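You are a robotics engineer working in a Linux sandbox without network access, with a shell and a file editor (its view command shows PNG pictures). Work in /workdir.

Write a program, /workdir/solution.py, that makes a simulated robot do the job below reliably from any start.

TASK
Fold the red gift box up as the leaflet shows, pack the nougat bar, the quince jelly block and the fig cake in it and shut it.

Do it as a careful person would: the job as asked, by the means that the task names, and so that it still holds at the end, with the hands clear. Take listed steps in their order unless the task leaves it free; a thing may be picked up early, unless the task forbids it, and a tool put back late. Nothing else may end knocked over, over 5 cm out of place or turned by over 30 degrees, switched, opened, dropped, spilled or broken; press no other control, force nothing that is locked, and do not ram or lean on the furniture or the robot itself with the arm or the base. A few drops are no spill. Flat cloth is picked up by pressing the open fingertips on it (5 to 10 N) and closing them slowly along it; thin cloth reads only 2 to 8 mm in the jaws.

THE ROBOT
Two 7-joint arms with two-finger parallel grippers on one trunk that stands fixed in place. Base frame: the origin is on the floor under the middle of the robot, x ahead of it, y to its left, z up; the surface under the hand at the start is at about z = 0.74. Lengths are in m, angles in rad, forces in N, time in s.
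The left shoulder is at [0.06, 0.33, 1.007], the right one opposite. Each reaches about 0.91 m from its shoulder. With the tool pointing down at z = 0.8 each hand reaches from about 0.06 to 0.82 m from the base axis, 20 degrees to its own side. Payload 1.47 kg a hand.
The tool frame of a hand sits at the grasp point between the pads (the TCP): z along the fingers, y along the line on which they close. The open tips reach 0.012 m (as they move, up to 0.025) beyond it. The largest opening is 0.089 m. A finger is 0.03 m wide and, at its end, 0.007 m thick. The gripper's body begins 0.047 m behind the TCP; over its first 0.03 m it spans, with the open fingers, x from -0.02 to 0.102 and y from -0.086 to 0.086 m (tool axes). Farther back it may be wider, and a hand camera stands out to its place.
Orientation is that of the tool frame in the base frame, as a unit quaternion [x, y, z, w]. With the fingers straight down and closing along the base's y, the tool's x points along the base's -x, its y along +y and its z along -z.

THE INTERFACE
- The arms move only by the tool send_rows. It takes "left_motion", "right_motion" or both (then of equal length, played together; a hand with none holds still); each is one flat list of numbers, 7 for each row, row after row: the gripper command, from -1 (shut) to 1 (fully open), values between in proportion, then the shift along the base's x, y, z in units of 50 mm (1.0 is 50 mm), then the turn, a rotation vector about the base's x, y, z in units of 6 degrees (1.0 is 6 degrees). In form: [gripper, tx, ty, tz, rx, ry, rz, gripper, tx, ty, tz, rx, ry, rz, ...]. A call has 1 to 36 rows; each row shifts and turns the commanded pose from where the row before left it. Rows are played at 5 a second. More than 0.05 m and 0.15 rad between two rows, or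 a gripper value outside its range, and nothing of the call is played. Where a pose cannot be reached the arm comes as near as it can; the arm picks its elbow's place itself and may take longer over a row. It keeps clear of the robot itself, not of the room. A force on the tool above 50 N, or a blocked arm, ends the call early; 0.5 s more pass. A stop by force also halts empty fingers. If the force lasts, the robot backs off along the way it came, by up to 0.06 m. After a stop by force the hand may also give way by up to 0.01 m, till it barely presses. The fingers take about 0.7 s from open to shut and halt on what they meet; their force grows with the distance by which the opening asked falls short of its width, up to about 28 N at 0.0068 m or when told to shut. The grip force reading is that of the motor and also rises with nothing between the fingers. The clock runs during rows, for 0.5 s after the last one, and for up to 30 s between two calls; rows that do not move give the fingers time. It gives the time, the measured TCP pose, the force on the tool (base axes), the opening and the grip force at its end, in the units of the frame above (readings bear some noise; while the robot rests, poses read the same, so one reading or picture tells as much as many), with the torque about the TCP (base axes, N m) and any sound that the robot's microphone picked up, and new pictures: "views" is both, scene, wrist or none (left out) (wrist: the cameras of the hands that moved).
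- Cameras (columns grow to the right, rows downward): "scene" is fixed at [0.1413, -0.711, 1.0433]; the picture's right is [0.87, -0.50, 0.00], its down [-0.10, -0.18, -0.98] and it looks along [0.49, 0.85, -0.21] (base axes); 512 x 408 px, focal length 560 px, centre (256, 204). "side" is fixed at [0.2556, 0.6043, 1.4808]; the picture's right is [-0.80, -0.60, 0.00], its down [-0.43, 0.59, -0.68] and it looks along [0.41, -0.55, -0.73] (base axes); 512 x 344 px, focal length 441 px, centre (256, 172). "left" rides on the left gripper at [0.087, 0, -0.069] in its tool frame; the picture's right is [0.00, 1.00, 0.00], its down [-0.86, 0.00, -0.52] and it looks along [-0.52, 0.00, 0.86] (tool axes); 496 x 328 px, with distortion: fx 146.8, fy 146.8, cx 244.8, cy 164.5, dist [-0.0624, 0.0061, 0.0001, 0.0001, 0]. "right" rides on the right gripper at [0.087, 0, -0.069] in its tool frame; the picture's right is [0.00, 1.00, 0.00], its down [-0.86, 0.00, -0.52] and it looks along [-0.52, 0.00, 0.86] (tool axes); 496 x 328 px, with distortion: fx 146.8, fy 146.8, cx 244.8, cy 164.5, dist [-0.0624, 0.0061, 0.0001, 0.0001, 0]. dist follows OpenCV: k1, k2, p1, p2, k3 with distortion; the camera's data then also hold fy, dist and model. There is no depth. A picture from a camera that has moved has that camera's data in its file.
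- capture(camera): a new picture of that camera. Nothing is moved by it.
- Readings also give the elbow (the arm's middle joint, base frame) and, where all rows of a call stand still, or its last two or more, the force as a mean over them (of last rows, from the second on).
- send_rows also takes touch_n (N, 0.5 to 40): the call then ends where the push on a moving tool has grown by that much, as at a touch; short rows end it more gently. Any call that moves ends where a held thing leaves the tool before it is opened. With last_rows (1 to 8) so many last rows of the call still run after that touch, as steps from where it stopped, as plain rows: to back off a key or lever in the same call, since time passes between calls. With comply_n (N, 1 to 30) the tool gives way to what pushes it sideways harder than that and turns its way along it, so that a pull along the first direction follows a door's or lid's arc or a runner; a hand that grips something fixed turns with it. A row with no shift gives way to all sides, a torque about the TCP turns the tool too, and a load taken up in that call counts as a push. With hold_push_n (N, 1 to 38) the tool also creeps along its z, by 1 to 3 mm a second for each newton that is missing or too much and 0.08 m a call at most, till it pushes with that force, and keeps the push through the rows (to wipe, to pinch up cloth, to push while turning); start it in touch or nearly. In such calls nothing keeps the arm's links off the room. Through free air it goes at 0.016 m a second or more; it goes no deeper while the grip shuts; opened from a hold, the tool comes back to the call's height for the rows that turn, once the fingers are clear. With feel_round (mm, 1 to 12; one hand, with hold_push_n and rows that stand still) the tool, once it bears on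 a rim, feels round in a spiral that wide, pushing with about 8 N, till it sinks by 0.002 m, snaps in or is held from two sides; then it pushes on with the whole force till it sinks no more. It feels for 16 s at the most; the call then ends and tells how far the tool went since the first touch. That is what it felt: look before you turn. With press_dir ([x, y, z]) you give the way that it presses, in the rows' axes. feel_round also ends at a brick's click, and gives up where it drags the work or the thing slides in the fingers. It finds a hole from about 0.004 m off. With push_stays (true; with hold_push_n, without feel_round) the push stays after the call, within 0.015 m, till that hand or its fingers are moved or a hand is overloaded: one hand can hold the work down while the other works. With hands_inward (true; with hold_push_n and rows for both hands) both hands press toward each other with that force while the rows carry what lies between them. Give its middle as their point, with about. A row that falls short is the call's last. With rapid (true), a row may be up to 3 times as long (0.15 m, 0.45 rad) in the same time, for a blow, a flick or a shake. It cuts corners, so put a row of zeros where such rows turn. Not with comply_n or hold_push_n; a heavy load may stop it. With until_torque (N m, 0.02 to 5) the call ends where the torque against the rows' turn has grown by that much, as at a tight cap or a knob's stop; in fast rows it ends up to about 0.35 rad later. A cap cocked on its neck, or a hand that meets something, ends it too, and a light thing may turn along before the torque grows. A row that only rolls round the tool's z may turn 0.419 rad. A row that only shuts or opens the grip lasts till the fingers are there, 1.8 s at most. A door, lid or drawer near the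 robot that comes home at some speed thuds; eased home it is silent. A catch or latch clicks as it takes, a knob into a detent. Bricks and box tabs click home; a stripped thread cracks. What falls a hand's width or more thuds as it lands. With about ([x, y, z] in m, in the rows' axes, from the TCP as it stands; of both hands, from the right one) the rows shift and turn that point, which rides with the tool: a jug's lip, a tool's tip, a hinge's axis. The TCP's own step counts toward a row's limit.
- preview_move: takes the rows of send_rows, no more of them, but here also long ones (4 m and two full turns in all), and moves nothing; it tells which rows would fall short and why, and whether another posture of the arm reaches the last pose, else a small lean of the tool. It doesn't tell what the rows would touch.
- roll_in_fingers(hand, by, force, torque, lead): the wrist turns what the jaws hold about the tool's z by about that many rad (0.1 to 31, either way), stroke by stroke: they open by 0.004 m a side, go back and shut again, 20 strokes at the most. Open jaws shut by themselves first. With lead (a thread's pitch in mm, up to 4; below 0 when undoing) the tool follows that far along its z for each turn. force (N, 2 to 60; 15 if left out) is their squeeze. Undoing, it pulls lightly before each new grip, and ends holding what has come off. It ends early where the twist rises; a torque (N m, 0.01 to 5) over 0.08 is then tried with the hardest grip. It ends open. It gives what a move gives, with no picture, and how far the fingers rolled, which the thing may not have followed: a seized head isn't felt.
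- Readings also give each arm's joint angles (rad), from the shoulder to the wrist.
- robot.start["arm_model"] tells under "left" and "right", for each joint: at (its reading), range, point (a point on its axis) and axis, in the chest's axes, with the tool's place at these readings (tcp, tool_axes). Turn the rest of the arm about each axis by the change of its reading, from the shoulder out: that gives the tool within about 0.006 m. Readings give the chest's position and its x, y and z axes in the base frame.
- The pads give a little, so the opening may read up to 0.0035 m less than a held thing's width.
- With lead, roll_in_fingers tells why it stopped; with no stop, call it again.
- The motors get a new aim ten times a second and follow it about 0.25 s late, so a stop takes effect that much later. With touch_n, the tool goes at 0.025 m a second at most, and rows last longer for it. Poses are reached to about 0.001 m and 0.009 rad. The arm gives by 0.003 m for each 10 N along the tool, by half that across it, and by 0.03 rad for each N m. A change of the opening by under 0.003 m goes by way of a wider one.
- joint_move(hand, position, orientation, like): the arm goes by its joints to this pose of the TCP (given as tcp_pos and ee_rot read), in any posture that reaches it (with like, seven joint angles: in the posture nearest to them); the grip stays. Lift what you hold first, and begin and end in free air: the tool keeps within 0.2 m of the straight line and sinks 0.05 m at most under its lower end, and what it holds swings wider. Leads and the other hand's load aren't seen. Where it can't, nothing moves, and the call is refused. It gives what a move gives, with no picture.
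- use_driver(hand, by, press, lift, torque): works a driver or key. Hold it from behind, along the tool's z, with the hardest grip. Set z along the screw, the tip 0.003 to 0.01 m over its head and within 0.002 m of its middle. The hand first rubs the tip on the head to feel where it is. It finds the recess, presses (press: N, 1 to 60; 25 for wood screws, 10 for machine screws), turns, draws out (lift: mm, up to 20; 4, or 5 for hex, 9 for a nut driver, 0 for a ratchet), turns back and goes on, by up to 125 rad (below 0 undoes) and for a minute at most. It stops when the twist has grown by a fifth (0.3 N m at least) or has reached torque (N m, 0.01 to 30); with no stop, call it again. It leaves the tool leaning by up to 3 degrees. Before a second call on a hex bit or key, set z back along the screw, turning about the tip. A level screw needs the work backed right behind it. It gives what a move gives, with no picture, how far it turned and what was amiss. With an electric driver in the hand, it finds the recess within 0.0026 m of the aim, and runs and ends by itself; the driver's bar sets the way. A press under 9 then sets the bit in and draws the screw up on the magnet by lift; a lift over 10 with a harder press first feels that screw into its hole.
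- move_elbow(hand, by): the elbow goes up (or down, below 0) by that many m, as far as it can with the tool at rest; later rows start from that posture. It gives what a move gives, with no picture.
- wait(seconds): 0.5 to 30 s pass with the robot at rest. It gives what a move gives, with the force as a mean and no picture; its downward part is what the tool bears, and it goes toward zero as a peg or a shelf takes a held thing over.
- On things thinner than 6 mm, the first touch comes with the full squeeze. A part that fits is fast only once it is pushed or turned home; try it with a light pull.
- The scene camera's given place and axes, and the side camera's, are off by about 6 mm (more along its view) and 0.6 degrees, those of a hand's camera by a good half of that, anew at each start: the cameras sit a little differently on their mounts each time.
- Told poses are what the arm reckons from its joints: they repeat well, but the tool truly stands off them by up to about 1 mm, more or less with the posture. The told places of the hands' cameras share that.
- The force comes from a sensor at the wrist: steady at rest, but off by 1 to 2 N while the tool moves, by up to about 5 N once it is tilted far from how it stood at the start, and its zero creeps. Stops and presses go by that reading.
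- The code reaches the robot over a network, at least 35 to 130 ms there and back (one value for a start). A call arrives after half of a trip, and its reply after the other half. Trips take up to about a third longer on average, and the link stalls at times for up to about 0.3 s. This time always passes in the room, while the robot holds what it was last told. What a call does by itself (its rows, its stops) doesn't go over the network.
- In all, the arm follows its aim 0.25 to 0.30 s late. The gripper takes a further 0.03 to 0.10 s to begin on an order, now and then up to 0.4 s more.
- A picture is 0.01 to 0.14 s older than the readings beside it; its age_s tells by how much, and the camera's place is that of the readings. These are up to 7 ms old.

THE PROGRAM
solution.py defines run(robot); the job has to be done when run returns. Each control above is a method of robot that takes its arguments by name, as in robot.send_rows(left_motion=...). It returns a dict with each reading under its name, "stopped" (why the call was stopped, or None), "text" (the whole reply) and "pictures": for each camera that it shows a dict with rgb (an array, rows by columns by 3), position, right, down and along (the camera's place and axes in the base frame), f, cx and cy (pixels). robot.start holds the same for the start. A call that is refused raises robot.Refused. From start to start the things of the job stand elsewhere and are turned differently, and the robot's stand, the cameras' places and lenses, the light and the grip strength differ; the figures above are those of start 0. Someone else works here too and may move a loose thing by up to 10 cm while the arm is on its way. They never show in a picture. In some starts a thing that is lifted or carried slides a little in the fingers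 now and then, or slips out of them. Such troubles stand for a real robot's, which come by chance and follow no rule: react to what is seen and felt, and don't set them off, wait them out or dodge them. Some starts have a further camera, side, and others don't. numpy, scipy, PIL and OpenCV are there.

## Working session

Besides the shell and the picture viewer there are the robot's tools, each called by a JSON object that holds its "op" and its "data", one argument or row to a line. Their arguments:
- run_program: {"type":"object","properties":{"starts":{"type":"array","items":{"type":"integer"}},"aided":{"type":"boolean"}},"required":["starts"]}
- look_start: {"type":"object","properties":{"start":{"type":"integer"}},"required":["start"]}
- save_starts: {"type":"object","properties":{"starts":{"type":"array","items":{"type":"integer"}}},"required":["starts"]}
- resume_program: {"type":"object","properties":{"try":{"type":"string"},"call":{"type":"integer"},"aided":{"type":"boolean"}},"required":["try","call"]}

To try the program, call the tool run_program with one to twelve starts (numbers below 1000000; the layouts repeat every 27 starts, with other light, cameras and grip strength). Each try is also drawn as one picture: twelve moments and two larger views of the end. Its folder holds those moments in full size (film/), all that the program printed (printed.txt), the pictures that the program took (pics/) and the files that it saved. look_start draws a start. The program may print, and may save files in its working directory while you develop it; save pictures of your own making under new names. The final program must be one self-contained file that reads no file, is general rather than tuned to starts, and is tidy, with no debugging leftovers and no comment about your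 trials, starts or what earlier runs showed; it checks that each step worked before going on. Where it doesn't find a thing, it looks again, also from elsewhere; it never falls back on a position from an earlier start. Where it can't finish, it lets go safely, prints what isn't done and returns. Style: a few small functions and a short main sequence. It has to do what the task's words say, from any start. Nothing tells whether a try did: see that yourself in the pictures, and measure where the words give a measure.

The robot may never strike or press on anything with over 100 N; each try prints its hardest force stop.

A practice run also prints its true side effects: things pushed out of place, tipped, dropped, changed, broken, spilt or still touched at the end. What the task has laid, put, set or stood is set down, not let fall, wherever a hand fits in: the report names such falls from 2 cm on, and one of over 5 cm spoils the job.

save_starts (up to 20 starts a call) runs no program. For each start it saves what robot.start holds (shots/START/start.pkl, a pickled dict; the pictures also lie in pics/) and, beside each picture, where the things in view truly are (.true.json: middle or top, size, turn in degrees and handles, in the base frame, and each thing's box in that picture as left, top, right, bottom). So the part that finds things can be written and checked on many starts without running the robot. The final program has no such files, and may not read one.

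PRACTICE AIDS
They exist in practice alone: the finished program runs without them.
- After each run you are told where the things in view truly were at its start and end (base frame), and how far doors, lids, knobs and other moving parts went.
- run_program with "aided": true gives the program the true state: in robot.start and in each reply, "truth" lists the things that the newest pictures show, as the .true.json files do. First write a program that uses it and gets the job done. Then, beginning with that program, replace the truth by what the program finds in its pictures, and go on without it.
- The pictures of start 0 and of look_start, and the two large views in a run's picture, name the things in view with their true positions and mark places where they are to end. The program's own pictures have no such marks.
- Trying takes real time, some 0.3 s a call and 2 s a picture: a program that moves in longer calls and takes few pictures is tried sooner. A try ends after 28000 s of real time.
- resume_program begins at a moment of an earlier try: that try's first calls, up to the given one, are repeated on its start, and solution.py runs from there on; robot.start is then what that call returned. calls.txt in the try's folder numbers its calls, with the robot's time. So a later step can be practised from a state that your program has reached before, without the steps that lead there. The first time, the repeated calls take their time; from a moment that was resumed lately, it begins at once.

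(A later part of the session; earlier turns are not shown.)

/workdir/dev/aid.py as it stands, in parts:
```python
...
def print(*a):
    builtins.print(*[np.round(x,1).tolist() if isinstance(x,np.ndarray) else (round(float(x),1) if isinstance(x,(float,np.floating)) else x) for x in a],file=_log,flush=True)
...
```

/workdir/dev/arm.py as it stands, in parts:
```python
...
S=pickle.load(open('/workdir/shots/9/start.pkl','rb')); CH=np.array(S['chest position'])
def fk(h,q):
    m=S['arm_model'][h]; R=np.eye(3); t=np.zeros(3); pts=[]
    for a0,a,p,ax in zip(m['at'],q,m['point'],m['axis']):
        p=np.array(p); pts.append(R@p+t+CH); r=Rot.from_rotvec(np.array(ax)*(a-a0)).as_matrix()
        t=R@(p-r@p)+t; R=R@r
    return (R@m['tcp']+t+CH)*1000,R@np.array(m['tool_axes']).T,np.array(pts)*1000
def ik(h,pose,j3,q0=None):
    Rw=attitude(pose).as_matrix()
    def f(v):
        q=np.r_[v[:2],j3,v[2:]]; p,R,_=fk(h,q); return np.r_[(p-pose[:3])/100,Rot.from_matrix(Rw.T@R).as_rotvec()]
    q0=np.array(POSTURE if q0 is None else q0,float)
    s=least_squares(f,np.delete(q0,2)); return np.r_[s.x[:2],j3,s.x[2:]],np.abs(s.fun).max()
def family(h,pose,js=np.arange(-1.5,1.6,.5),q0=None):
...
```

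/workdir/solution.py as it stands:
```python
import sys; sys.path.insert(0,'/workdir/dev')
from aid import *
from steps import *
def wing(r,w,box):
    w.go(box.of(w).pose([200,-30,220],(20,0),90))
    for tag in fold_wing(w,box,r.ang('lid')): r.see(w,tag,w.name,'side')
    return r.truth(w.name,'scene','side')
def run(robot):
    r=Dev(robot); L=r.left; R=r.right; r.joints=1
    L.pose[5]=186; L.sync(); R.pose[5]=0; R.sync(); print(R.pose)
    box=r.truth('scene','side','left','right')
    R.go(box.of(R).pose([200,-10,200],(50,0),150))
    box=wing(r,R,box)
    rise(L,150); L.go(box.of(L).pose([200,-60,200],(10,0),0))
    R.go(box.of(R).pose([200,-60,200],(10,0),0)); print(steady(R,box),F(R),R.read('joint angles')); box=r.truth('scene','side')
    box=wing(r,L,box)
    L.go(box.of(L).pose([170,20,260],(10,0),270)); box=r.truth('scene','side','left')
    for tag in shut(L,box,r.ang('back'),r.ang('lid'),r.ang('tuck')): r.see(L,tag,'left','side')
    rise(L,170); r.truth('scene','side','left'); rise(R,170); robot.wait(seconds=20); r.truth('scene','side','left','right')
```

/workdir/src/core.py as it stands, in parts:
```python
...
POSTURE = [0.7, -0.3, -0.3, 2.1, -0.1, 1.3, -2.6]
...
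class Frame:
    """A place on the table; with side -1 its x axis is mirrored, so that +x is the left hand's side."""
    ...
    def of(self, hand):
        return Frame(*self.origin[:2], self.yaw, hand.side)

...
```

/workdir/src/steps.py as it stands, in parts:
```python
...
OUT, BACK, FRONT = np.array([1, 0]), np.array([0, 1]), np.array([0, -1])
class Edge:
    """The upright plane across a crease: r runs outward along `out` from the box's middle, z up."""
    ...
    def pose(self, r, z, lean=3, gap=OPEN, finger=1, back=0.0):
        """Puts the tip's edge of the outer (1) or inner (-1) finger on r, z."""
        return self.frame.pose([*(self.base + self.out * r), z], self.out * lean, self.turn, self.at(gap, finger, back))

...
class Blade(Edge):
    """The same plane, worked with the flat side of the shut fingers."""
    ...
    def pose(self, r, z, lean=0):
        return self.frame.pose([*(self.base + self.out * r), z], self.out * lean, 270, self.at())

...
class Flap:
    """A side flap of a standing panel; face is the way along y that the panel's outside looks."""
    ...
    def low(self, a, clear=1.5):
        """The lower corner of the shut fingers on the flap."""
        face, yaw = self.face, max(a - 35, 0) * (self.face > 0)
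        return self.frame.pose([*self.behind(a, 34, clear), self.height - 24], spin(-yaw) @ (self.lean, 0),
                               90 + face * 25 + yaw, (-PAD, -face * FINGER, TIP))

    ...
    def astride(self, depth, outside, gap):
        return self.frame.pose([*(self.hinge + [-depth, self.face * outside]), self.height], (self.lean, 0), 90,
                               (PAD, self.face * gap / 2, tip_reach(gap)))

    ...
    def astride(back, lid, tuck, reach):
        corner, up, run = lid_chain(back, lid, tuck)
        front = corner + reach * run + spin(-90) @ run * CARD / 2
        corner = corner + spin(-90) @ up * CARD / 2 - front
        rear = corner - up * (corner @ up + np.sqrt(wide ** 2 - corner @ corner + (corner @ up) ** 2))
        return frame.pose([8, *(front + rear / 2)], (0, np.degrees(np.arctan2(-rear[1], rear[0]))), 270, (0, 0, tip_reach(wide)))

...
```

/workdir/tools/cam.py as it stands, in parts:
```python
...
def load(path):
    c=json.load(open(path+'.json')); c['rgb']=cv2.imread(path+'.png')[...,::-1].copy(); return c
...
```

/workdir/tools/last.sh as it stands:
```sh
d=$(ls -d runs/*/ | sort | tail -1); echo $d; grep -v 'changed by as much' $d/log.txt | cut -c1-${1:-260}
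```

{"op": "resume_program", "data": {
  "try": "044_start9",
  "call": 391,
  "aided": true
}}

```text
start 9: the program ran to its end; ended at 744 s after 115 calls; force stops 0; side effects: none; picture: runs/045_start9/film.png
truly, at the start (base frame, m): red gift box middle [0.486, 0.082, 0.741], turned -84.0 degrees; nougat bar middle [0.393, -0.123, 0.748], turned 56.0 degrees; red gift box inside top [0.49, 0.082, 0.743], turned -84.0 degrees; quince jelly block middle [0.729, -0.168, 0.748], turned -45.0 degrees; fig cake middle [0.667, 0.328, 0.748], turned -143.0 degrees; cross head middle [0.525, 0.445, 0.753], turned 135.0 degrees; red gift box left inner wall middle [0.466, 0.265, 0.741], turned to -0.0 degrees (shut 90.0, open 0.0); red gift box left wall top middle [0.469, 0.231, 0.741], turned to -0.0 degrees (shut 90.0, open 0.0); red gift box left back ear middle [0.551, 0.19, 0.741], turned to 0.0 degrees (shut 90.0, open 0.0); red gift box left outer wall middle [0.473, 0.196, 0.741], turned to -0.0 degrees (shut 90.0, open 0.0); red gift box left lid wing middle [0.628, 0.193, 0.741], turned to 0.0 degrees (shut 90.0, open 0.0); cross head middle [0.605, 0.51, 0.753], turned 110.0 degrees; bell cover middle [0.695, 0.44, 0.752], turned 90.0 degrees; finial nut middle [0.5, 0.53, 0.756], turned 90.0 degrees; red gift box right front ear middle [0.421, -0.026, 0.741], turned to -0.0 degrees (shut 90.0, open 0.0); red gift box left front ear middle [0.399, 0.173, 0.741], turned to -0.0 degrees (shut 90.0, open 0.0)
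truly, at the end (base frame, m): red gift box middle [0.492, 0.083, 0.742], turned -81.0 degrees; nougat bar middle [0.393, -0.123, 0.748], turned 56.0 degrees; quince jelly block middle [0.729, -0.168, 0.748], turned -45.0 degrees; fig cake middle [0.667, 0.328, 0.748], turned -143.0 degrees; red gift box right wall top middle [0.505, 0.004, 0.804], turned to 94.8 degrees (shut 90.0, open 0.0); red gift box lid middle [0.492, 0.083, 0.802], turned to 91.6 degrees (shut 90.0, open 0.0); red gift box right lid wing middle [0.506, 0.012, 0.78], turned to 89.8 degrees (shut 90.0, open 0.0); red gift box right outer wall middle [0.505, 0.0, 0.773], turned to 89.6 degrees (shut 90.0, open 0.0); red gift box right front ear middle [0.476, -0.001, 0.773], turned to 89.3 degrees (shut 90.0, open 0.0); red gift box left wall top middle [0.479, 0.162, 0.804], turned to 94.3 degrees (shut 90.0, open 0.0); red gift box right inner wall middle [0.504, 0.007, 0.773], turned to 84.6 degrees (shut 90.0, open 0.0); red gift box front wall middle [0.443, 0.075, 0.773], turned to 84.7 degrees (shut 90.0, open 0.0); red gift box tuck flap middle [0.448, 0.076, 0.772], turned to 87.8 degrees (shut 90.0, open 0.0); red gift box left front ear middle [0.45, 0.157, 0.773], turned to 89.7 degrees (shut 90.0, open 0.0); red gift box left lid wing middle [0.482, 0.154, 0.78], turned to 90.8 degrees (shut 90.0, open 0.0); red gift box left inner wall middle [0.479, 0.158, 0.773], turned to 85.1 degrees (shut 90.0, open 0.0)
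truly, parts that move: red gift box left inner wall turns from 90 (shut) to 0 (open) degrees: -0 at the start, -0 to 93.9 on the way, 85.1 at the end; red gift box left wall top turns from 90 (shut) to 0 (open) degrees: -0 at the start, -0 to 94.4 on the way, 94.3 at the end; red gift box left back ear turns from 90 (shut) to 0 (open) degrees: 0 at the start, 0 to 91.4 on the way, 90.9 at the end; red gift box left outer wall turns from 90 (shut) to 0 (open) degrees: -0 at the start, -0 to 90.5 on the way, 89.6 at the end; red gift box left lid wing turns from 90 (shut) to 0 (open) degrees: 0 at the start, 0 to 153 on the way, 90.8 at the end; red gift box right front ear turns from 90 (shut) to 0 (open) degrees: -0 at the start, -0 to 91.3 on the way, 89.3 at the end; red gift box left front ear turns from 90 (shut) to 0 (open) degrees: -0 at the start, -0 to 91.4 on the way, 89.7 at the end; red gift box lid turns from 90 (shut) to 0 (open) degrees: 7.1 at the start, 3.7 to 91.8 on the way, 91.6 at the end
```

```bash
cd /workdir; sh tools/last.sh; tail -1 $(ls -d runs/*/ | sort | tail -1)/calls.txt | cut -c1-200
```

```text
runs/045_start9/
[531.4, -89.2, 900.7, 9.2, -89.5, -6.3]
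   [4]  back=86 front=86 lfe=91 lid=6 lin=85 lout=90 ltop=94 rtop=94 rwing=-1 tuck=74 box=(497, 81, 741, -84, 0)
   [11] (0, 10, 20, 30, 40) F[1.5, -1.2, -0.8] g0.0 j[-2.1, -0.8, 2.1, 2.0, 1.7, 1.6, -2.4] lbe=91 rbe=89 rin=86 rout=90 rwing=43 box=(497, 81, 742, -84, 0)
   [14] (50, 60, 70, 80) F[1.0, -1.1, -0.6] g0.0 j[-2.0, -0.8, 2.1, 2.1, 1.7, 1.6, -2.4] lid=10 rwing=82
   [18] in F[0.9, -1.3, -0.6] g36.9 j[-2.1, -0.8, 2.2, 1.9, 1.8, 1.6, -2.4] lid=7 rwing=103
  STOP 19 stopped in row 5 (right hand): the held thing left the tool; the commanded pose is now the measured  [-1.3, 1.1, 27.9] [-0.7, 0.1, -1.4]
   [22] pinch F[2.0, -2.8, 0.2] g18.0 j[-2.0, -0.8, 2.2, 1.9, 1.8, 1.6, -2.3] lid=6 rtop=93 rwing=150 tuck=73
   [28]  back=91 lid=7 rwing=90 box=(497, 81, 741, -85, 0)
True [-8.2, -7.1, 28.1] [-0.6, 0.7, 1.1, 2.2, -0.1, 0.4, -2.8]
   [37]  lfe=90 rbe=91 rin=85 rtop=94 box=(495, 82, 741, -84, 0)
   [43] (0, 10, 20, 30, 40) F[2.1, 0.8, -0.2] g0.0 j[1.6, -1.3, -1.8, 2.4, -0.4, 0.6, -1.4] lid=11 lwing=38 rfe=91 box=(496, 82, 741, -84, 0)
   [46] (50, 60, 70, 80) F[1.0, 0.9, -0.2] g0.0 j[1.7, -1.3, -1.8, 2.4, -0.4, 0.5, -1.4] lwing=80
   [50] in F[0.6, 1.5, 0.5] g37.2 j[1.8, -1.3, -1.8, 2.3, -0.4, 0.5, -1.4] lid=7 lwing=104
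  STOP 51 stopped in row 5 (left hand): the held thing left the tool; the commanded pose is now the measured o [1.3, -0.8, 0.7] [-4.7, -4.9, 26.6]
   [54] pinch F[4.3, 3.9, 2.0] g18.9 j[1.8, -1.3, -1.8, 2.3, -0.4, 0.5, -1.4] lid=8 lwing=151 box=(496, 83, 741, -84, 0)
   [60]  lid=7 lwing=91 box=(494, 84, 741, -82, 0)
   [64]  
  NOTE 65 ['left hand out of reach, approached as far as the arm can: row 7 (row 7: the arm is stretched; short by 0.016 m and 0.07 rad)']
  NOTE 66 ['left hand out of reach, approached as far as the arm can: row 1 (row 1: the arm is stretched; short by 0.017 m and 0.087 rad)']
   [69] there F[0.4, -0.9, 0.3] g88.8 j[0.6, 0.9, -0.6, 1.1, 0.6, 2.0, 1.8] 
   [72] astride F[0.3, -0.9, -0.1] g60.0 j[0.6, 0.9, -0.6, 1.1, 0.6, 2.0, 1.8] 
   [75] [91. 30. 78. 40.] F[2.6, -0.7, 2.2] g60.3 j[1.2, 0.3, -0.8, 1.9, 0.4, 1.2, 1.9] lid=27 rwing=92 tuck=76
   [78] [91. 38. 98. 40.] F[1.2, 0.2, 3.3] g60.3 j[1.3, 0.2, -0.8, 2.1, 0.3, 0.9, 2.0] lid=34 tuck=92
   [81] [ 91.  48. 108.  40.] F[0.8, 0.6, 4.5] g60.9 j[1.4, 0.2, -0.8, 2.3, 0.2, 0.7, 2.1] lid=40 tuck=103
   [84] [ 91.  58. 109.  40.] F[0.9, -0.4, 4.4] g61.2 j[1.5, 0.1, -1.0, 2.4, -0.1, 0.4, 2.3] lid=48 rwing=93 tuck=107
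   [87] [ 91.  68. 104.  36.] F[3.5, 0.3, 4.7] g61.2 j[1.7, 0.2, -1.1, 2.5, -0.3, 0.3, 2.6] lid=56 rwing=94 tuck=105
   [90] (72, 52) F[3.6, 0.7, 2.9] g60.9 j[1.5, 0.1, -0.9, 2.3, 0.1, 0.7, 2.2] front=85 lid=61 rwing=95 tuck=103 box=(493, 85, 741, -80, 0)
   [93] (80, 62) F[3.9, 0.9, 4.4] g60.9 j[1.5, 0.1, -0.9, 2.4, 0.1, 0.6, 2.2] lid=69 rwing=100 tuck=102 box=(492, 85, 741, -80, 0)
   [96] (86, 68) F[6.0, 1.5, 7.1] g61.5 j[1.5, 0.1, -0.9, 2.4, 0.1, 0.6, 2.2] lid=74 rfe=89 rtop=95 tuck=100
   [99] (90, 70) F[0.1, -1.0, 1.8] g60.0 j[1.5, 0.1, -0.9, 2.4, 0.1, 0.6, 2.2] lid=83 rfe=90 rin=84 rwing=90 tuck=95
   [102] pressed F[-0.4, -0.8, 3.3] g60.0 j[1.5, 0.2, -0.9, 2.4, 0.2, 0.6, 2.2] lid=92 rin=85 tuck=88
   [106]  
   [111]  rfe=89 box=(492, 83, 742, -81, 0)
506 743.9 s capture
```

```bash
cd /workdir; cp src/steps.py dev/steps_045.py; ls shots/9 shots/9/pics runs/043_start9; cat shots/9/pics/*left.json; echo; python - <<'E'
import pickle,cv2,numpy as np
ims=[]
for s in range(27):
    d=pickle.load(open(f'/workdir/shots/{s}/start.pkl','rb'))
    im=d['pictures']['left']['rgb'][:250,50:450,::-1]
    im=cv2.resize(im,(320,200),interpolation=cv2.INTER_AREA); cv2.putText(im,str(s)+('s' if 'side' in d['pictures'] else ''),(3,14),0,0.5,(0,255,0),1); ims.append(im)
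print(d.keys(), d['pictures']['left'].keys())
ims+=[ims[0]*0]*3
cv2.imwrite('view/a.png',np.vstack([np.hstack(ims[i:i+5]) for i in range(0,30,5)]))
E
```

```text
runs/043_start9:
calls.txt
film
film.png
log.txt
pics
printed.txt
solution.py

shots/9:
pics
start.pkl

shots/9/pics:
000_left.json
000_left.png
000_left.true.json
000_right.json
000_right.png
000_right.true.json
000_scene.json
000_scene.png
000_scene.true.json
000_side.json
000_side.png
000_side.true.json
{"position": [0.4575, 0.3353, 1.0887], "right": [-0.0033, 1.0, -0.0003], "down": [0.8554, 0.0029, 0.5181], "along": [0.5181, 0.0015, -0.8554], "f": 146.8, "cx": 244.8, "cy": 164.5, "fy": 146.8, "dist": [-0.0624, 0.0061, 0.0001, 0.0001, 0], "model": "radial", "age_s": 0.033}
dict_keys(['stopped', 'text', 't', 'left_tcp_pos', 'left_ee_rot', 'left_wrist_force', 'left_ft_torque', 'left_finger_gap', 'left_grasp_force', 'left_joint angles', 'left_elbow', 'right_tcp_pos', 'right_ee_rot', 'right_wrist_force', 'right_ft_torque', 'right_finger_gap', 'right_grasp_force', 'right_joint angles', 'right_elbow', 'chest position', 'chest axes', 'pictures', 'arm_model']) dict_keys(['position', 'right', 'down', 'along', 'f', 'cx', 'cy', 'fy', 'dist', 'model', 'age_s', 'rgb'])
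```

View /workdir/view/a.png

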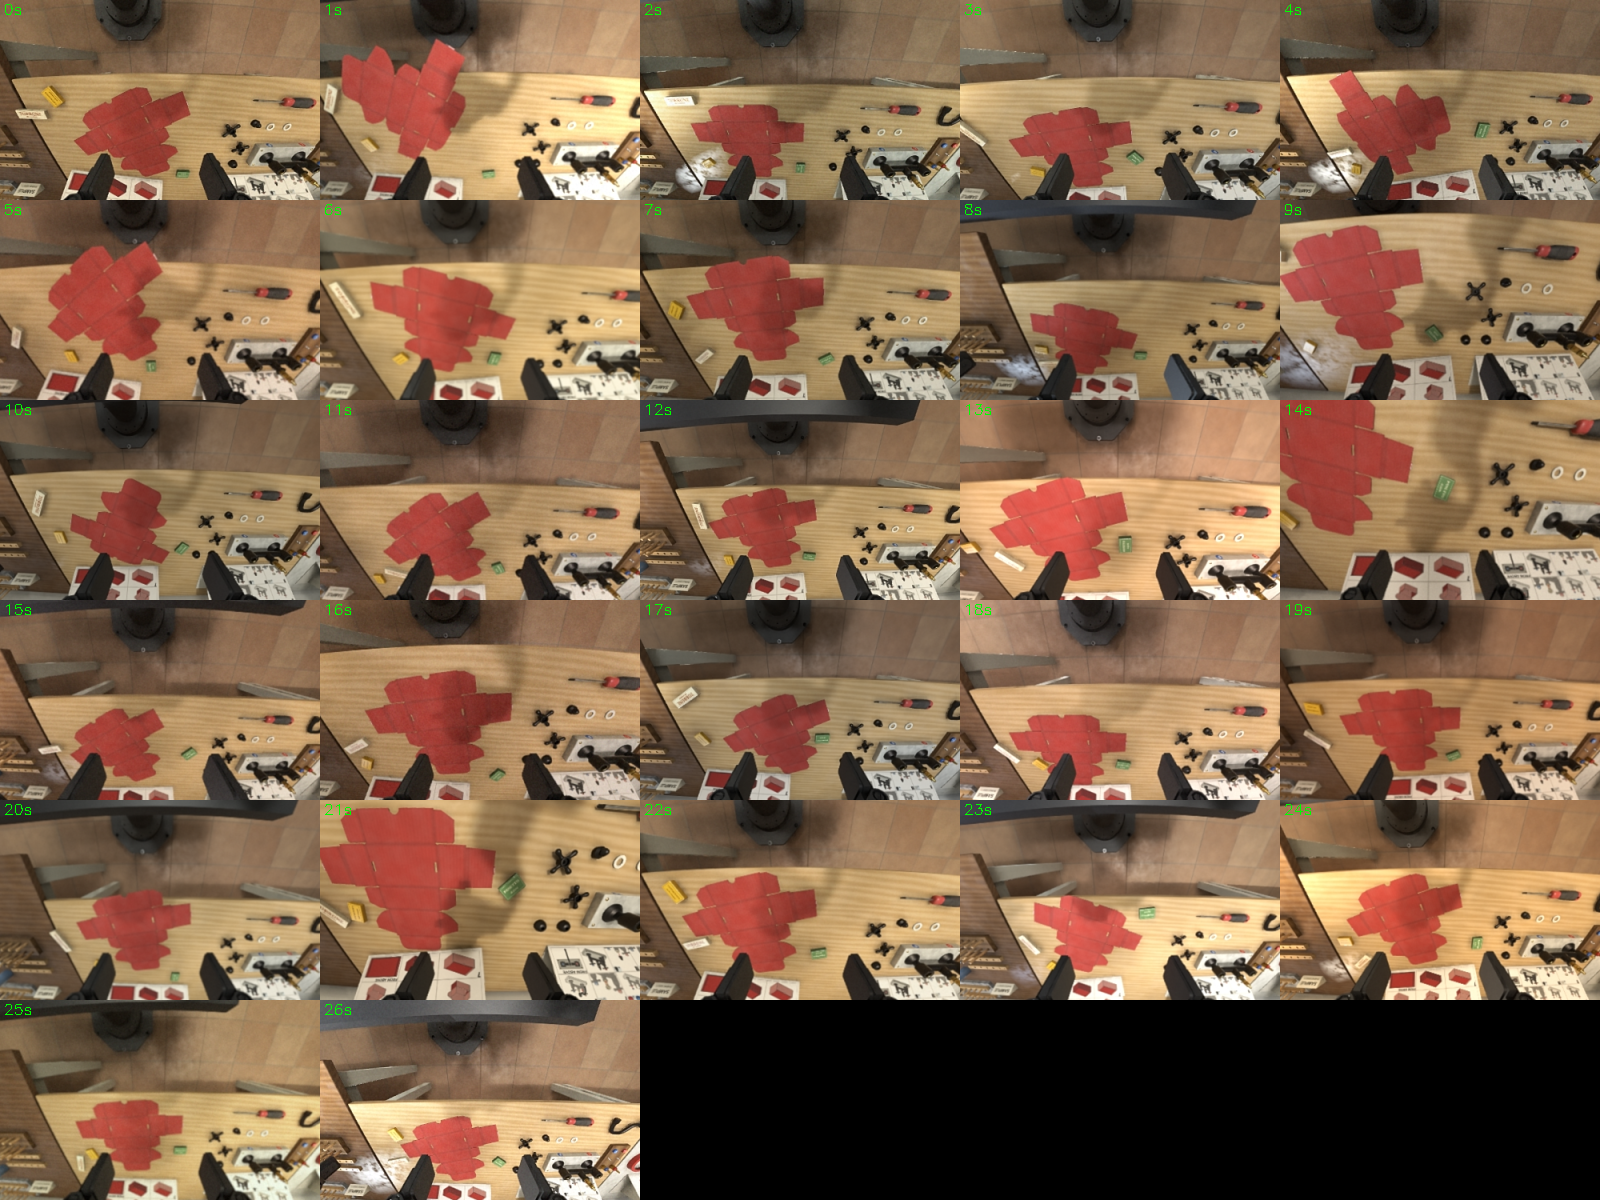

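```bash
cd /workdir
cat dev/arm.py; cat runs/033_start9/solution.py runs/034_start9/solution.py; python - <<'E'
import json,glob,pickle,numpy as np
for s in range(27):
    T={}
    for f in glob.glob(f'/workdir/shots/{s}/pics/*.true.json'):
        d=json.load(open(f)); 
        for t in (d if isinstance(d,list) else d['things']): T[t['name']]=t
    o=[]
    for n in('red gift box','nougat bar','quince jelly block','fig cake'):
        t=T.get(n)
        o.append(f"{[round(c*1000) for c in t['centre']]} {t['yaw']:.0f}"+(f" {[round(c*1000) for c in t['size']]}" if n[0]!='r' and s%9==0 else '') if t else '-')
    d=pickle.load(open(f'/workdir/shots/{s}/start.pkl','rb'))
    print(s,*o,'j7',round(d['left_joint angles'][6],1),round(d['right_joint angles'][6],1),'z',round(d['left_tcp_pos'][2],2),round(d['right_tcp_pos'][2],2),np.round(d['chest position'],2).tolist() if s%9==0 else '',sep=' | ')
E
```

```text
import pickle,sys,numpy as np
sys.path.insert(0,'/workdir/src')
from core import *
from scipy.optimize import least_squares
S=pickle.load(open('/workdir/shots/9/start.pkl','rb')); CH=np.array(S['chest position'])
def fk(h,q):
    m=S['arm_model'][h]; R=np.eye(3); t=np.zeros(3); pts=[]
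    for a0,a,p,ax in zip(m['at'],q,m['point'],m['axis']):
        p=np.array(p); pts.append(R@p+t+CH); r=Rot.from_rotvec(np.array(ax)*(a-a0)).as_matrix()
        t=R@(p-r@p)+t; R=R@r
    return (R@m['tcp']+t+CH)*1000,R@np.array(m['tool_axes']).T,np.array(pts)*1000
def ik(h,pose,j3,q0=None):
    Rw=attitude(pose).as_matrix()
    def f(v):
        q=np.r_[v[:2],j3,v[2:]]; p,R,_=fk(h,q); return np.r_[(p-pose[:3])/100,Rot.from_matrix(Rw.T@R).as_rotvec()]
    q0=np.array(POSTURE if q0 is None else q0,float)
    s=least_squares(f,np.delete(q0,2)); return np.r_[s.x[:2],j3,s.x[2:]],np.abs(s.fun).max()
def family(h,pose,js=np.arange(-1.5,1.6,.5),q0=None):
    q0=np.array(POSTURE if q0 is None else q0,float)
    for j3 in js:
        best=None
        for g in (q0,q0+[-j3,0,0,0,0,0,0],np.r_[0.4-j3*1.2,0.6,0,2.2,-j3*.5,.8,q0[6]]):
            q,e=ik(h,pose,j3,g)
            if best is None or e<best[1]-1e-6: best=q,e
        q,e=best; print(np.round(q,2).tolist(),'err %.3f'%e,'elbow',np.round(fk(h,q)[2][3]).tolist())
import sys; sys.path.insert(0,'/workdir/dev')
from aid import *
from steps import *
def run(robot):
    r=Dev(robot); box=r.truth('left','right')
    w=r.left; h=w.other
    for a in r.hands: a.go(np.r_[450,-a.side*220,1000,0,0,180])
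    print(hold(h,box,(10,30),(38,0)),F(h)); box=r.truth('left')
    e=Edge(w,box,BACK,20); print(pry(e,255,56,52),F(h)); box=r.truth('left','scene'); rise(w,120)
    e=Edge(w,box,FRONT,32); print(pry(e,108.7,62,50,11),F(h)); box=r.truth('left','scene')
    for tag in fold_front(Edge(w,box,FRONT,35)): r.see(w,tag,'scene')
    box=r.truth('left','scene')
    rise(h,130); print(hold(h,box,(122,0),(47,0)),F(h)); box=r.truth('left','scene')
    for tag in fold_back(Edge(w,box,BACK,10)): r.see(w,tag,'scene','side')
    r.truth('scene','side','left')
import sys; sys.path.insert(0,'/workdir/dev')
from aid import *
from steps import *
def run(robot):
    r=Dev(robot); w=r.left; h=w.other
    w.pose[5]=450; w.sync(); h.pose[5]=186; h.sync()
    box=r.truth('left','scene')
    for tag in fold_front(Edge(w,box,FRONT,35)): r.see(w,tag,'scene')
    box=r.truth('left','scene')
    rise(h,130); print(hold(h,box,(122,0),(47,0)),F(h)); box=r.truth('left','scene')
    for tag in fold_back(Edge(w,box,BACK,10)): r.see(w,tag,'scene','side')
    r.truth('scene','side','left')
0 | [572, 85, 741] -66 | [510, -229, 748] 87 [105, 30, 16] | [456, -127, 748] -152 [56, 38, 16] | [802, 304, 748] -94 [56, 40, 16] | j7 | -2.6 | -2.5 | z | 1.02 | 0.99 | [-0.0, 0.0, 1.01]
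1 | [476, 35, 741] 149 | [412, -255, 748] 139 | [594, -206, 748] 20 | [760, 266, 748] 99 | j7 | -2.7 | -2.4 | z | 1.03 | 1.06 | 
2 | [569, -12, 741] -90 | [437, -216, 748] 90 | [728, -229, 748] 119 | [751, 193, 748] -3 | j7 | -2.7 | 2.7 | z | 1.05 | 1.02 | 
3 | [597, -48, 741] -81 | [559, -391, 748] -146 | [747, -208, 748] -108 | [668, 186, 748] 45 | j7 | -2.6 | -2.8 | z | 1.0 | 1.05 | 
4 | [561, -11, 741] 18 | [637, -190, 748] 103 | [732, -157, 748] 157 | [539, 357, 748] -6 | j7 | -2.7 | -2.4 | z | 1.03 | 1.02 | 
5 | [457, -36, 741] -57 | [583, -383, 748] -39 | [671, -192, 748] -177 | [724, 127, 748] -179 | j7 | -2.6 | -2.4 | z | 1.02 | 1.06 | 
6 | [484, 46, 741] -106 | [435, -242, 748] 13 | [662, -149, 748] 122 | [662, 207, 748] 167 | j7 | -2.6 | -2.4 | z | 1.0 | 1.05 | 
7 | [448, 30, 741] -84 | [678, -220, 748] 126 | [475, -240, 748] -42 | [691, 286, 748] 125 | j7 | -2.7 | -2.8 | z | 1.03 | 0.98 | 
8 | [547, -36, 741] -103 | [717, -233, 748] -88 | [633, -243, 748] -100 | [667, 204, 748] 86 | j7 | -2.5 | -2.4 | z | 1.08 | 1.03 | 
9 | [486, 82, 741] -84 | [393, -123, 748] 56 [105, 30, 16] | [729, -168, 748] -45 [56, 38, 16] | [667, 328, 748] -143 [56, 40, 16] | j7 | -2.6 | -2.5 | z | 1.02 | 1.08 | [0.0, -0.0, 1.01]
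10 | [627, 58, 741] 64 | [451, -227, 748] -38 | [600, -202, 748] -3 | [658, 319, 748] -33 | j7 | -2.6 | -2.6 | z | 1.08 | 0.97 | 
11 | [564, -2, 741] -59 | [757, -184, 748] 71 | [802, -290, 748] -1 | [715, 246, 748] 27 | j7 | -2.7 | -2.4 | z | 1.01 | 1.08 | 
12 | [480, -4, 741] -78 | [453, -236, 748] 175 | [684, -191, 748] 179 | [658, 193, 748] -98 | j7 | -2.4 | -2.4 | z | 1.08 | 1.04 | 
13 | [523, -70, 741] -75 | [670, -273, 748] -138 | [612, -402, 748] 100 | [589, 143, 748] -176 | j7 | -2.6 | 2.7 | z | 0.97 | 1.05 | 
14 | [452, -33, 741] -106 | [457, -281, 748] 173 | [647, -242, 748] 34 | [561, 255, 748] -20 | j7 | -2.8 | -2.4 | z | 0.99 | 1.03 | 
15 | [582, -81, 741] -60 | [617, -358, 748] -79 | [819, -262, 748] 80 | [634, 234, 748] -45 | j7 | -2.5 | -2.7 | z | 1.06 | 1.01 | 
16 | [520, 89, 741] -84 | [630, -219, 748] -66 | [717, -223, 748] -33 | [776, 288, 748] 145 | j7 | -2.8 | -2.4 | z | 0.99 | 1.06 | 
17 | [582, 35, 741] -68 | [451, -254, 748] -65 | [623, -263, 748] 26 | [618, 226, 748] -88 | j7 | -2.6 | -2.4 | z | 1.05 | 1.07 | 
18 | [598, -19, 741] -91 | [648, -279, 748] -145 [105, 30, 16] | [706, -159, 748] 39 [56, 38, 16] | [707, 187, 748] 78 [56, 40, 16] | j7 | -2.7 | -2.4 | z | 1.01 | 1.08 | [0.0, -0.0, 1.01]
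19 | [542, 4, 741] -87 | [613, -344, 748] -136 | [483, -289, 748] -101 | [697, 207, 748] 116 | j7 | -2.6 | -2.4 | z | 1.04 | 1.08 | 
20 | [490, 13, 741] -80 | [569, -296, 748] 19 | [701, -159, 748] 60 | [788, 195, 748] 177 | j7 | -2.5 | -2.4 | z | 1.06 | 1.08 | 
21 | [539, 74, 741] -93 | [654, -190, 748] 42 | [651, -101, 748] 165 | [585, 335, 748] 134 | j7 | -2.8 | -2.5 | z | 0.99 | 1.07 | 
22 | [483, 34, 741] -79 | [588, -172, 748] 105 | [405, -161, 748] 23 | [628, 272, 748] -79 | j7 | -2.7 | -2.5 | z | 1.01 | 1.07 | 
23 | [526, -19, 741] -110 | [600, -290, 748] -154 | [730, -228, 748] 132 | [457, 199, 748] -83 | j7 | -2.5 | -2.4 | z | 1.08 | 1.04 | 
24 | [494, 76, 741] -73 | [727, -140, 748] -49 | [612, -177, 748] -89 | [624, 369, 748] 4 | j7 | -2.7 | -2.5 | z | 1.07 | 1.0 | 
25 | [537, 136, 741] -87 | [734, -129, 748] -15 | [672, -53, 748] 16 | [650, 353, 748] 90 | j7 | -2.6 | 2.5 | z | 1.08 | 1.08 | 
26 | [581, 16, 741] -76 | [686, -241, 748] -77 | [534, -198, 748] -158 | [688, 247, 748] -129 | j7 | -2.4 | -2.4 | z | 1.08 | 1.0 | 
```

```bash
cd /workdir; python - <<'E'
import sys; sys.path.insert(0,'dev')
from arm import *
import itertools
q=np.array([1.309,-0.288,-0.859,2.068,-0.225,1.271,-2.604]); p,R,P=fk('left',q); print(p.round(),P[3].round())
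for sg in itertools.product([1,-1],repeat=7):
    p2,R2,_=fk('right',q*sg)
    if np.linalg.norm(p2*[1,-1,1]-p)<5: print(sg,R.round(2).tolist(),R2.round(2).tolist())
for h in('left','right'): print(S['arm_model'][h]['range'], np.round(S['arm_model'][h]['axis'][0],2))
for q in ([1.6,-1.3,-1.8,2.4,-0.4,0.6,-1.4],[0.6,0.9,-0.6,1.1,0.6,2.0,1.8],[1.5,0.1,-0.9,2.4,0.1,0.6,2.2],POSTURE): print('L',q,fk('left',q)[2][3].round(),fk('left',q)[0].round())
for q in ([-2.1,-0.8,2.1,2.0,1.7,1.6,-2.4],[-0.6,0.7,1.1,2.2,-0.1,0.4,-2.8]): print('R',q,fk('right',q)[2][3].round(),fk('right',q)[0].round())
for y in (80,-80):
  f=Frame(480,y,-90,-1)
  print('hold47',y); family('left',f.pose([122,0,5],(47,0),0),js=np.arange(-1.8,0.7,.6))
  print('steady',y); family('left',f.pose([81,-14,66],(30,0),0),js=np.arange(-1.8,0.7,.6))
E
```

```text
[ 460.  185. 1023.] [  85.  389. 1298.]
(1, 1, 1, 1, 1, 1, 1) [[-1.0, 0.0, 0.0], [0.0, 1.0, -0.0], [-0.0, -0.0, -1.0]] [[-1.0, -0.0, 0.0], [-0.0, 1.0, 0.0], [-0.0, 0.0, -1.0]]
(1, 1, 1, 1, 1, 1, -1) [[-1.0, 0.0, 0.0], [0.0, 1.0, -0.0], [-0.0, -0.0, -1.0]] [[-0.48, -0.88, 0.0], [-0.88, 0.48, 0.0], [-0.0, 0.0, -1.0]]
[[-3.05433, 3.05433], [-2.02458, 2.05949], [-3.05433, 3.05433], [-0.05236, 3.15905], [-3.05433, 3.05433], [-1.65806, 3.10669], [-3.05433, 3.05433]] [ 0.  0. -1.]
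[[-3.05433, 3.05433], [-2.02458, 2.05949], [-3.05433, 3.05433], [-0.05236, 3.15905], [-3.05433, 3.05433], [-1.65806, 3.10669], [-3.05433, 3.05433]] [0. 0. 1.]
L [1.6, -1.3, -1.8, 2.4, -0.4, 0.6, -1.4] [ 120.  614. 1074.] [494. 221. 843.]
L [0.6, 0.9, -0.6, 1.1, 0.6, 2.0, 1.8] [ 289.  210. 1155.] [526. 132. 887.]
L [1.5, 0.1, -0.9, 2.4, 0.1, 0.6, 2.2] [ 106.  271. 1296.] [427.  84. 839.]
L [0.7, -0.3, -0.3, 2.1, -0.1, 1.3, -2.6] [  41.  367. 1302.] [ 438.  192. 1051.]
R [-2.1, -0.8, 2.1, 2.0, 1.7, 1.6, -2.4] [ 215. -155. 1192.] [543. -64. 838.]
R [-0.6, 0.7, 1.1, 2.2, -0.1, 0.4, -2.8] [ 257. -408. 1216.] [499. -19. 826.]
hold47 80
[2.11, -1.45, -1.8, 1.8, 2.42, -0.86, -5.91] err 0.000 elbow [255.0, 554.0, 1030.0]
[1.01, 0.93, -1.2, 2.26, 1.62, 1.65, -4.27] err 0.000 elbow [233.0, 147.0, 1166.0]
[0.5, 0.5, -0.6, 2.27, 1.32, 1.16, -4.23] err 0.000 elbow [230.0, 271.0, 1244.0]
[-0.07, 0.41, -0.0, 2.29, 1.14, 0.93, -4.16] err 0.000 elbow [225.0, 341.0, 1255.0]
[-0.65, 0.49, 0.6, 2.32, 0.9, 0.73, -4.02] err 0.000 elbow [217.0, 412.0, 1246.0]
steady 80
[1.98, -0.43, -1.8, 2.47, 0.22, 0.5, -3.19] err 0.000 elbow [159.0, 431.0, 1269.0]
[1.35, 0.3, -1.2, 2.38, 1.11, 0.92, -3.8] err 0.000 elbow [131.0, 239.0, 1282.0]
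[0.78, 0.13, -0.6, 2.41, 0.93, 0.76, -3.69] err 0.000 elbow [139.0, 294.0, 1292.0]
[0.19, 0.11, -0.0, 2.42, 0.86, 0.71, -3.64] err 0.000 elbow [142.0, 314.0, 1293.0]
[-0.4, 0.13, 0.6, 2.43, 0.77, 0.66, -3.59] err 0.000 elbow [145.0, 334.0, 1293.0]
hold47 -80
[2.47, -1.39, -1.8, 1.82, 2.28, -0.62, -5.53] err 0.000 elbow [320.0, 470.0, 1048.0]
[1.4, 0.99, -1.2, 2.25, 1.9, 1.53, -4.0] err 0.000 elbow [151.0, 87.0, 1152.0]
[0.89, 0.54, -0.6, 2.23, 1.61, 1.02, -4.08] err 0.000 elbow [201.0, 203.0, 1236.0]
[0.34, 0.45, -0.0, 2.23, 1.45, 0.77, -4.07] err 0.000 elbow [226.0, 272.0, 1248.0]
[-0.22, 0.53, 0.6, 2.25, 1.24, 0.52, -4.0] err 0.000 elbow [249.0, 343.0, 1237.0]
steady -80
[2.78, -1.08, -1.8, 1.74, 2.26, -0.8, -5.15] err 0.000 elbow [325.0, 376.0, 1136.0]
[1.63, 0.61, -1.2, 2.19, 1.41, 1.0, -3.59] err 0.000 elbow [98.0, 144.0, 1237.0]
[1.13, 0.31, -0.6, 2.22, 1.12, 0.68, -3.48] err 0.000 elbow [143.0, 224.0, 1273.0]
[0.56, 0.26, -0.0, 2.24, 0.94, 0.55, -3.38] err 0.000 elbow [166.0, 264.0, 1277.0]
[-0.02, 0.3, 0.6, 2.27, 0.71, 0.44, -3.22] err 0.000 elbow [188.0, 303.0, 1274.0]
```

```bash
cd /workdir; cat > dev/postures.py <<'E'
import sys; sys.path.insert(0,'/workdir/dev')
from arm import *
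from steps import *
class H: side=-1
def best(pose,turn):
    out=[]
    for j3 in (-0.6,0,0.6,1.2):
        q0=np.array([0.3-j3,0.3,j3,2.1,0.3,1.0,-2.7+np.radians(turn)])
        q,e=ik('left',pose,j3,q0); out.append((q,e))
    return out
for y in (140,25,-25,-140):
    box=Frame(480,y,-90); f=box.of(H); print('--- y',y)
    P={'hold38':(f.pose([10,30,8],(38,0),0),0),'hold47':(f.pose([122,0,5],(47,0),0),0),'steady':(f.pose([81,-14,66],(30,0),0),0),
       'tuckpry':(Edge(H,box,BACK,20).pose(262,3),270),'frontpry':(Edge(H,box,FRONT,32).pose(115,3),270),
       'clamp':(f.pose([26,-48,42],(33,-3),270),270),'blade':(Blade(H,box,OUT,-15).pose(222,3),270),'blade32':(Blade(H,box,OUT,-15).pose(150,50,32),270),
       'roll0':(f.pose([150,3,80],(0,-30),0),0),'roll1':(f.pose([73,3,10],(0,-30),0),0),
       'earF':(Flap(H,box,(80,-46.5),-1,35).low(0),65),'earB':(Flap(H,box,(80,46.5),1,35).low(70),150),'wing':(Flap(H,box,(72,38),1,102).astride(25,3,15),90),
       'tuck0':(f.pose([54,35,180],(90,0),250),250),'tuck1':(f.pose([54,15,140],(90,0),140),140),'shut':(f.pose([8,22,150],(0,33),270),270)}
    for n,(p,t) in P.items():
        o=best(p,t); print(f'{n:9s}',' | '.join(f"j4 {q[3]:.1f} j5 {q[4]:4.1f} j6 {q[5]:4.1f} j7 {q[6]:5.2f}"+(' X' if e>.01 else '') for q,e in o[1:3]))
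E
python dev/postures.py
```

```text
--- y 140
hold38    j4 2.2 j5  1.1 j6  0.8 j7 -3.92 | j4 2.3 j5  0.8 j6  0.6 j7 -3.76
hold47    j4 2.3 j5  1.0 j6  1.0 j7 -4.18 | j4 2.3 j5  0.8 j6  0.8 j7 -4.01
steady    j4 2.4 j5  0.8 j6  0.8 j7 -3.73 | j4 2.4 j5  0.7 j6  0.7 j7 -3.68
tuckpry   j4 1.2 j5  0.0 j6  1.0 j7  1.82 | j4 1.2 j5 -0.6 j6  1.1 j7  2.09
frontpry  j4 2.6 j5 -0.1 j6  0.3 j7  2.06 | j4 2.6 j5 -0.4 j6  0.4 j7  2.28
clamp     j4 2.6 j5  1.1 j6  0.6 j7  0.82 | j4 2.6 j5  1.0 j6  0.6 j7  0.85
blade     j4 2.5 j5  0.0 j6  0.5 j7  1.45 | j4 2.5 j5 -0.3 j6  0.5 j7  1.67
blade32   j4 2.4 j5  0.8 j6  0.9 j7  0.78 | j4 2.4 j5  0.6 j6  0.8 j7  0.88
roll0     j4 2.7 j5 -1.3 j6 -0.1 j7 -1.95 | j4 2.9 j5 -0.0 j6 -0.1 j7 -2.96
roll1     j4 2.7 j5  0.7 j6 -0.4 j7 -3.34 | j4 2.6 j5  1.0 j6 -0.5 j7 -3.71
earF      j4 2.4 j5  1.1 j6  1.2 j7 -3.23 | j4 2.4 j5  0.9 j6  1.0 j7 -3.10
earB      j4 2.5 j5  1.8 j6  0.9 j7 -2.39 | j4 2.5 j5  1.8 j6  0.7 j7 -2.44
wing      j4 2.2 j5  1.1 j6  1.2 j7 -2.52 | j4 2.2 j5  1.0 j6  1.0 j7 -2.42
tuck0     j4 2.1 j5  1.3 j6  1.7 j7  0.18 | j4 2.1 j5  1.1 j6  1.5 j7  0.26
tuck1     j4 2.1 j5  1.3 j6  1.7 j7 -1.84 | j4 2.1 j5  1.1 j6  1.4 j7 -1.74
shut      j4 1.4 j5  0.2 j6  1.7 j7  1.85 | j4 1.4 j5 -0.1 j6  1.7 j7  2.05
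--- y 25
hold38    j4 2.1 j5  1.2 j6  0.6 j7 -3.80 | j4 2.2 j5  0.9 j6  0.4 j7 -3.62
hold47    j4 2.3 j5  1.3 j6  0.9 j7 -4.13 | j4 2.3 j5  1.0 j6  0.7 j7 -4.02
steady    j4 2.4 j5  0.9 j6  0.6 j7 -3.56 | j4 2.4 j5  0.8 j6  0.6 j7 -3.48
tuckpry   j4 0.8 j5  0.0 j6  1.2 j7  1.98 | j4 0.8 j5 -0.6 j6  1.3 j7  2.18
frontpry  j4 2.4 j5 -0.1 j6  0.4 j7  2.31 | j4 2.4 j5 -0.5 j6  0.5 j7  2.63
clamp     j4 2.4 j5  1.2 j6  0.5 j7  0.96 | j4 2.5 j5  1.1 j6  0.4 j7  1.03
blade     j4 2.5 j5  0.0 j6  0.5 j7  1.74 | j4 2.5 j5 -0.3 j6  0.5 j7  1.95
blade32   j4 2.4 j5  0.9 j6  0.7 j7  0.91 | j4 2.4 j5  0.8 j6  0.6 j7  1.00
roll0     j4 2.6 j5 -1.2 j6  0.1 j7 -1.67 | j4 2.6 j5 -1.2 j6  0.1 j7 -1.69
roll1     j4 2.3 j5  1.7 j6 -0.4 j7 -4.01 | j4 2.4 j5 -1.7 j6  0.4 j7 -1.13
earF      j4 2.5 j5  1.4 j6  1.1 j7 -3.22 | j4 2.5 j5  1.2 j6  0.9 j7 -3.17
earB      j4 2.5 j5  2.2 j6  0.9 j7 -2.43 | j4 2.5 j5  2.2 j6  0.7 j7 -2.58
wing      j4 2.2 j5  1.3 j6  1.1 j7 -2.48 | j4 2.2 j5  1.2 j6  0.9 j7 -2.41
tuck0     j4 2.1 j5  1.5 j6  1.6 j7  0.17 | j4 2.2 j5  1.4 j6  1.3 j7  0.20
tuck1     j4 2.2 j5  1.5 j6  1.6 j7 -1.85 | j4 2.2 j5  1.3 j6  1.3 j7 -1.82
shut      j4 1.1 j5  0.3 j6  1.8 j7  2.02 | j4 1.1 j5 -0.1 j6  1.8 j7  2.23
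--- y -25
hold38    j4 2.1 j5  1.3 j6  0.6 j7 -3.73 | j4 2.1 j5  0.9 j6  0.4 j7 -3.53
hold47    j4 2.3 j5  1.4 j6  0.8 j7 -4.11 | j4 2.3 j5  1.1 j6  0.6 j7 -4.02
steady    j4 2.3 j5  0.9 j6  0.6 j7 -3.48 | j4 2.3 j5  0.8 j6  0.5 j7 -3.37
tuckpry   j4 0.4 j5  0.0 j6  1.4 j7  2.04 X | j4 0.4 j5 -0.6 j6  1.4 j7  2.15 X
frontpry  j4 2.3 j5 -0.1 j6  0.5 j7  2.39 | j4 2.2 j5 -0.6 j6  0.6 j7  2.74
clamp     j4 2.4 j5  1.3 j6  0.4 j7  1.04 | j4 2.4 j5  1.1 j6  0.3 j7  1.13
blade     j4 2.4 j5  0.0 j6  0.5 j7  1.85 | j4 2.4 j5 -0.3 j6  0.5 j7  2.09
blade32   j4 2.4 j5  1.0 j6  0.7 j7  0.98 | j4 2.4 j5  0.8 j6  0.6 j7  1.07
roll0     j4 2.5 j5 -1.2 j6  0.2 j7 -1.61 | j4 2.5 j5 -1.2 j6  0.2 j7 -1.59
roll1     j4 2.3 j5 -1.4 j6  0.3 j7 -1.19 | j4 2.3 j5 -1.6 j6  0.5 j7 -1.16
earF      j4 2.4 j5  1.5 j6  1.0 j7 -3.21 | j4 2.5 j5  1.4 j6  0.8 j7 -3.19
earB      j4 2.5 j5  2.4 j6  0.8 j7 -2.45 | j4 2.4 j5  2.4 j6  0.6 j7 -2.65
wing      j4 2.2 j5  1.4 j6  1.0 j7 -2.45 | j4 2.2 j5  1.3 j6  0.8 j7 -2.41
tuck0     j4 2.1 j5  1.6 j6  1.5 j7  0.17 | j4 2.1 j5  1.5 j6  1.3 j7  0.18
tuck1     j4 2.2 j5  1.6 j6  1.5 j7 -1.85 | j4 2.2 j5  1.5 j6  1.2 j7 -1.85
shut      j4 0.8 j5  0.3 j6  1.9 j7  2.11 | j4 0.8 j5 -0.1 j6  1.9 j7  2.30
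--- y -140
hold38    j4 1.8 j5  1.2 j6  0.5 j7 -3.52 | j4 1.9 j5  0.6 j6  0.3 j7 -3.18
hold47    j4 2.1 j5  1.5 j6  0.7 j7 -4.02 | j4 2.2 j5  1.3 j6  0.4 j7 -3.96
steady    j4 2.1 j5  0.9 j6  0.5 j7 -3.26 | j4 2.2 j5  0.6 j6  0.4 j7 -3.03
tuckpry   j4 0.4 j5  0.0 j6  1.1 j7  2.17 X | j4 0.4 j5 -0.6 j6  1.2 j7  2.29 X
frontpry  j4 1.9 j5 -0.1 j6  0.6 j7  2.54 | j4 1.9 j5 -0.6 j6  0.7 j7  2.89
clamp     j4 2.1 j5  1.2 j6  0.4 j7  1.29 | j4 2.2 j5  0.8 j6  0.2 j7  1.57
blade     j4 2.3 j5  0.0 j6  0.5 j7  2.09 | j4 2.2 j5 -0.4 j6  0.6 j7  2.39
blade32   j4 2.3 j5  1.1 j6  0.5 j7  1.15 | j4 2.3 j5  0.8 j6  0.4 j7  1.29
roll0     j4 2.3 j5 -1.0 j6  0.4 j7 -1.56 | j4 2.3 j5 -1.2 j6  0.5 j7 -1.46
roll1     j4 1.5 j5  2.4 j6 -0.7 j7 -4.67 | j4 1.6 j5  1.8 j6 -0.9 j7 -4.36
earF      j4 2.3 j5  1.8 j6  0.9 j7 -3.16 | j4 2.3 j5  1.7 j6  0.7 j7 -3.21
earB      j4 2.3 j5 -0.5 j6 -1.0 j7  0.44 | j4 2.4 j5 -0.3 j6 -0.9 j7 -0.11
wing      j4 2.0 j5  1.6 j6  0.9 j7 -2.38 | j4 2.0 j5  1.4 j6  0.6 j7 -2.36
tuck0     j4 2.1 j5  1.9 j6  1.4 j7  0.19 | j4 2.0 j5  1.7 j6  1.1 j7  0.14
tuck1     j4 2.1 j5  1.9 j6  1.4 j7 -1.83 | j4 2.1 j5  1.7 j6  1.1 j7 -1.89
shut      j4 0.4 j5  0.4 j6  1.9 j7  2.30 X | j4 0.4 j5 -0.1 j6  1.8 j7  2.42 X
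```

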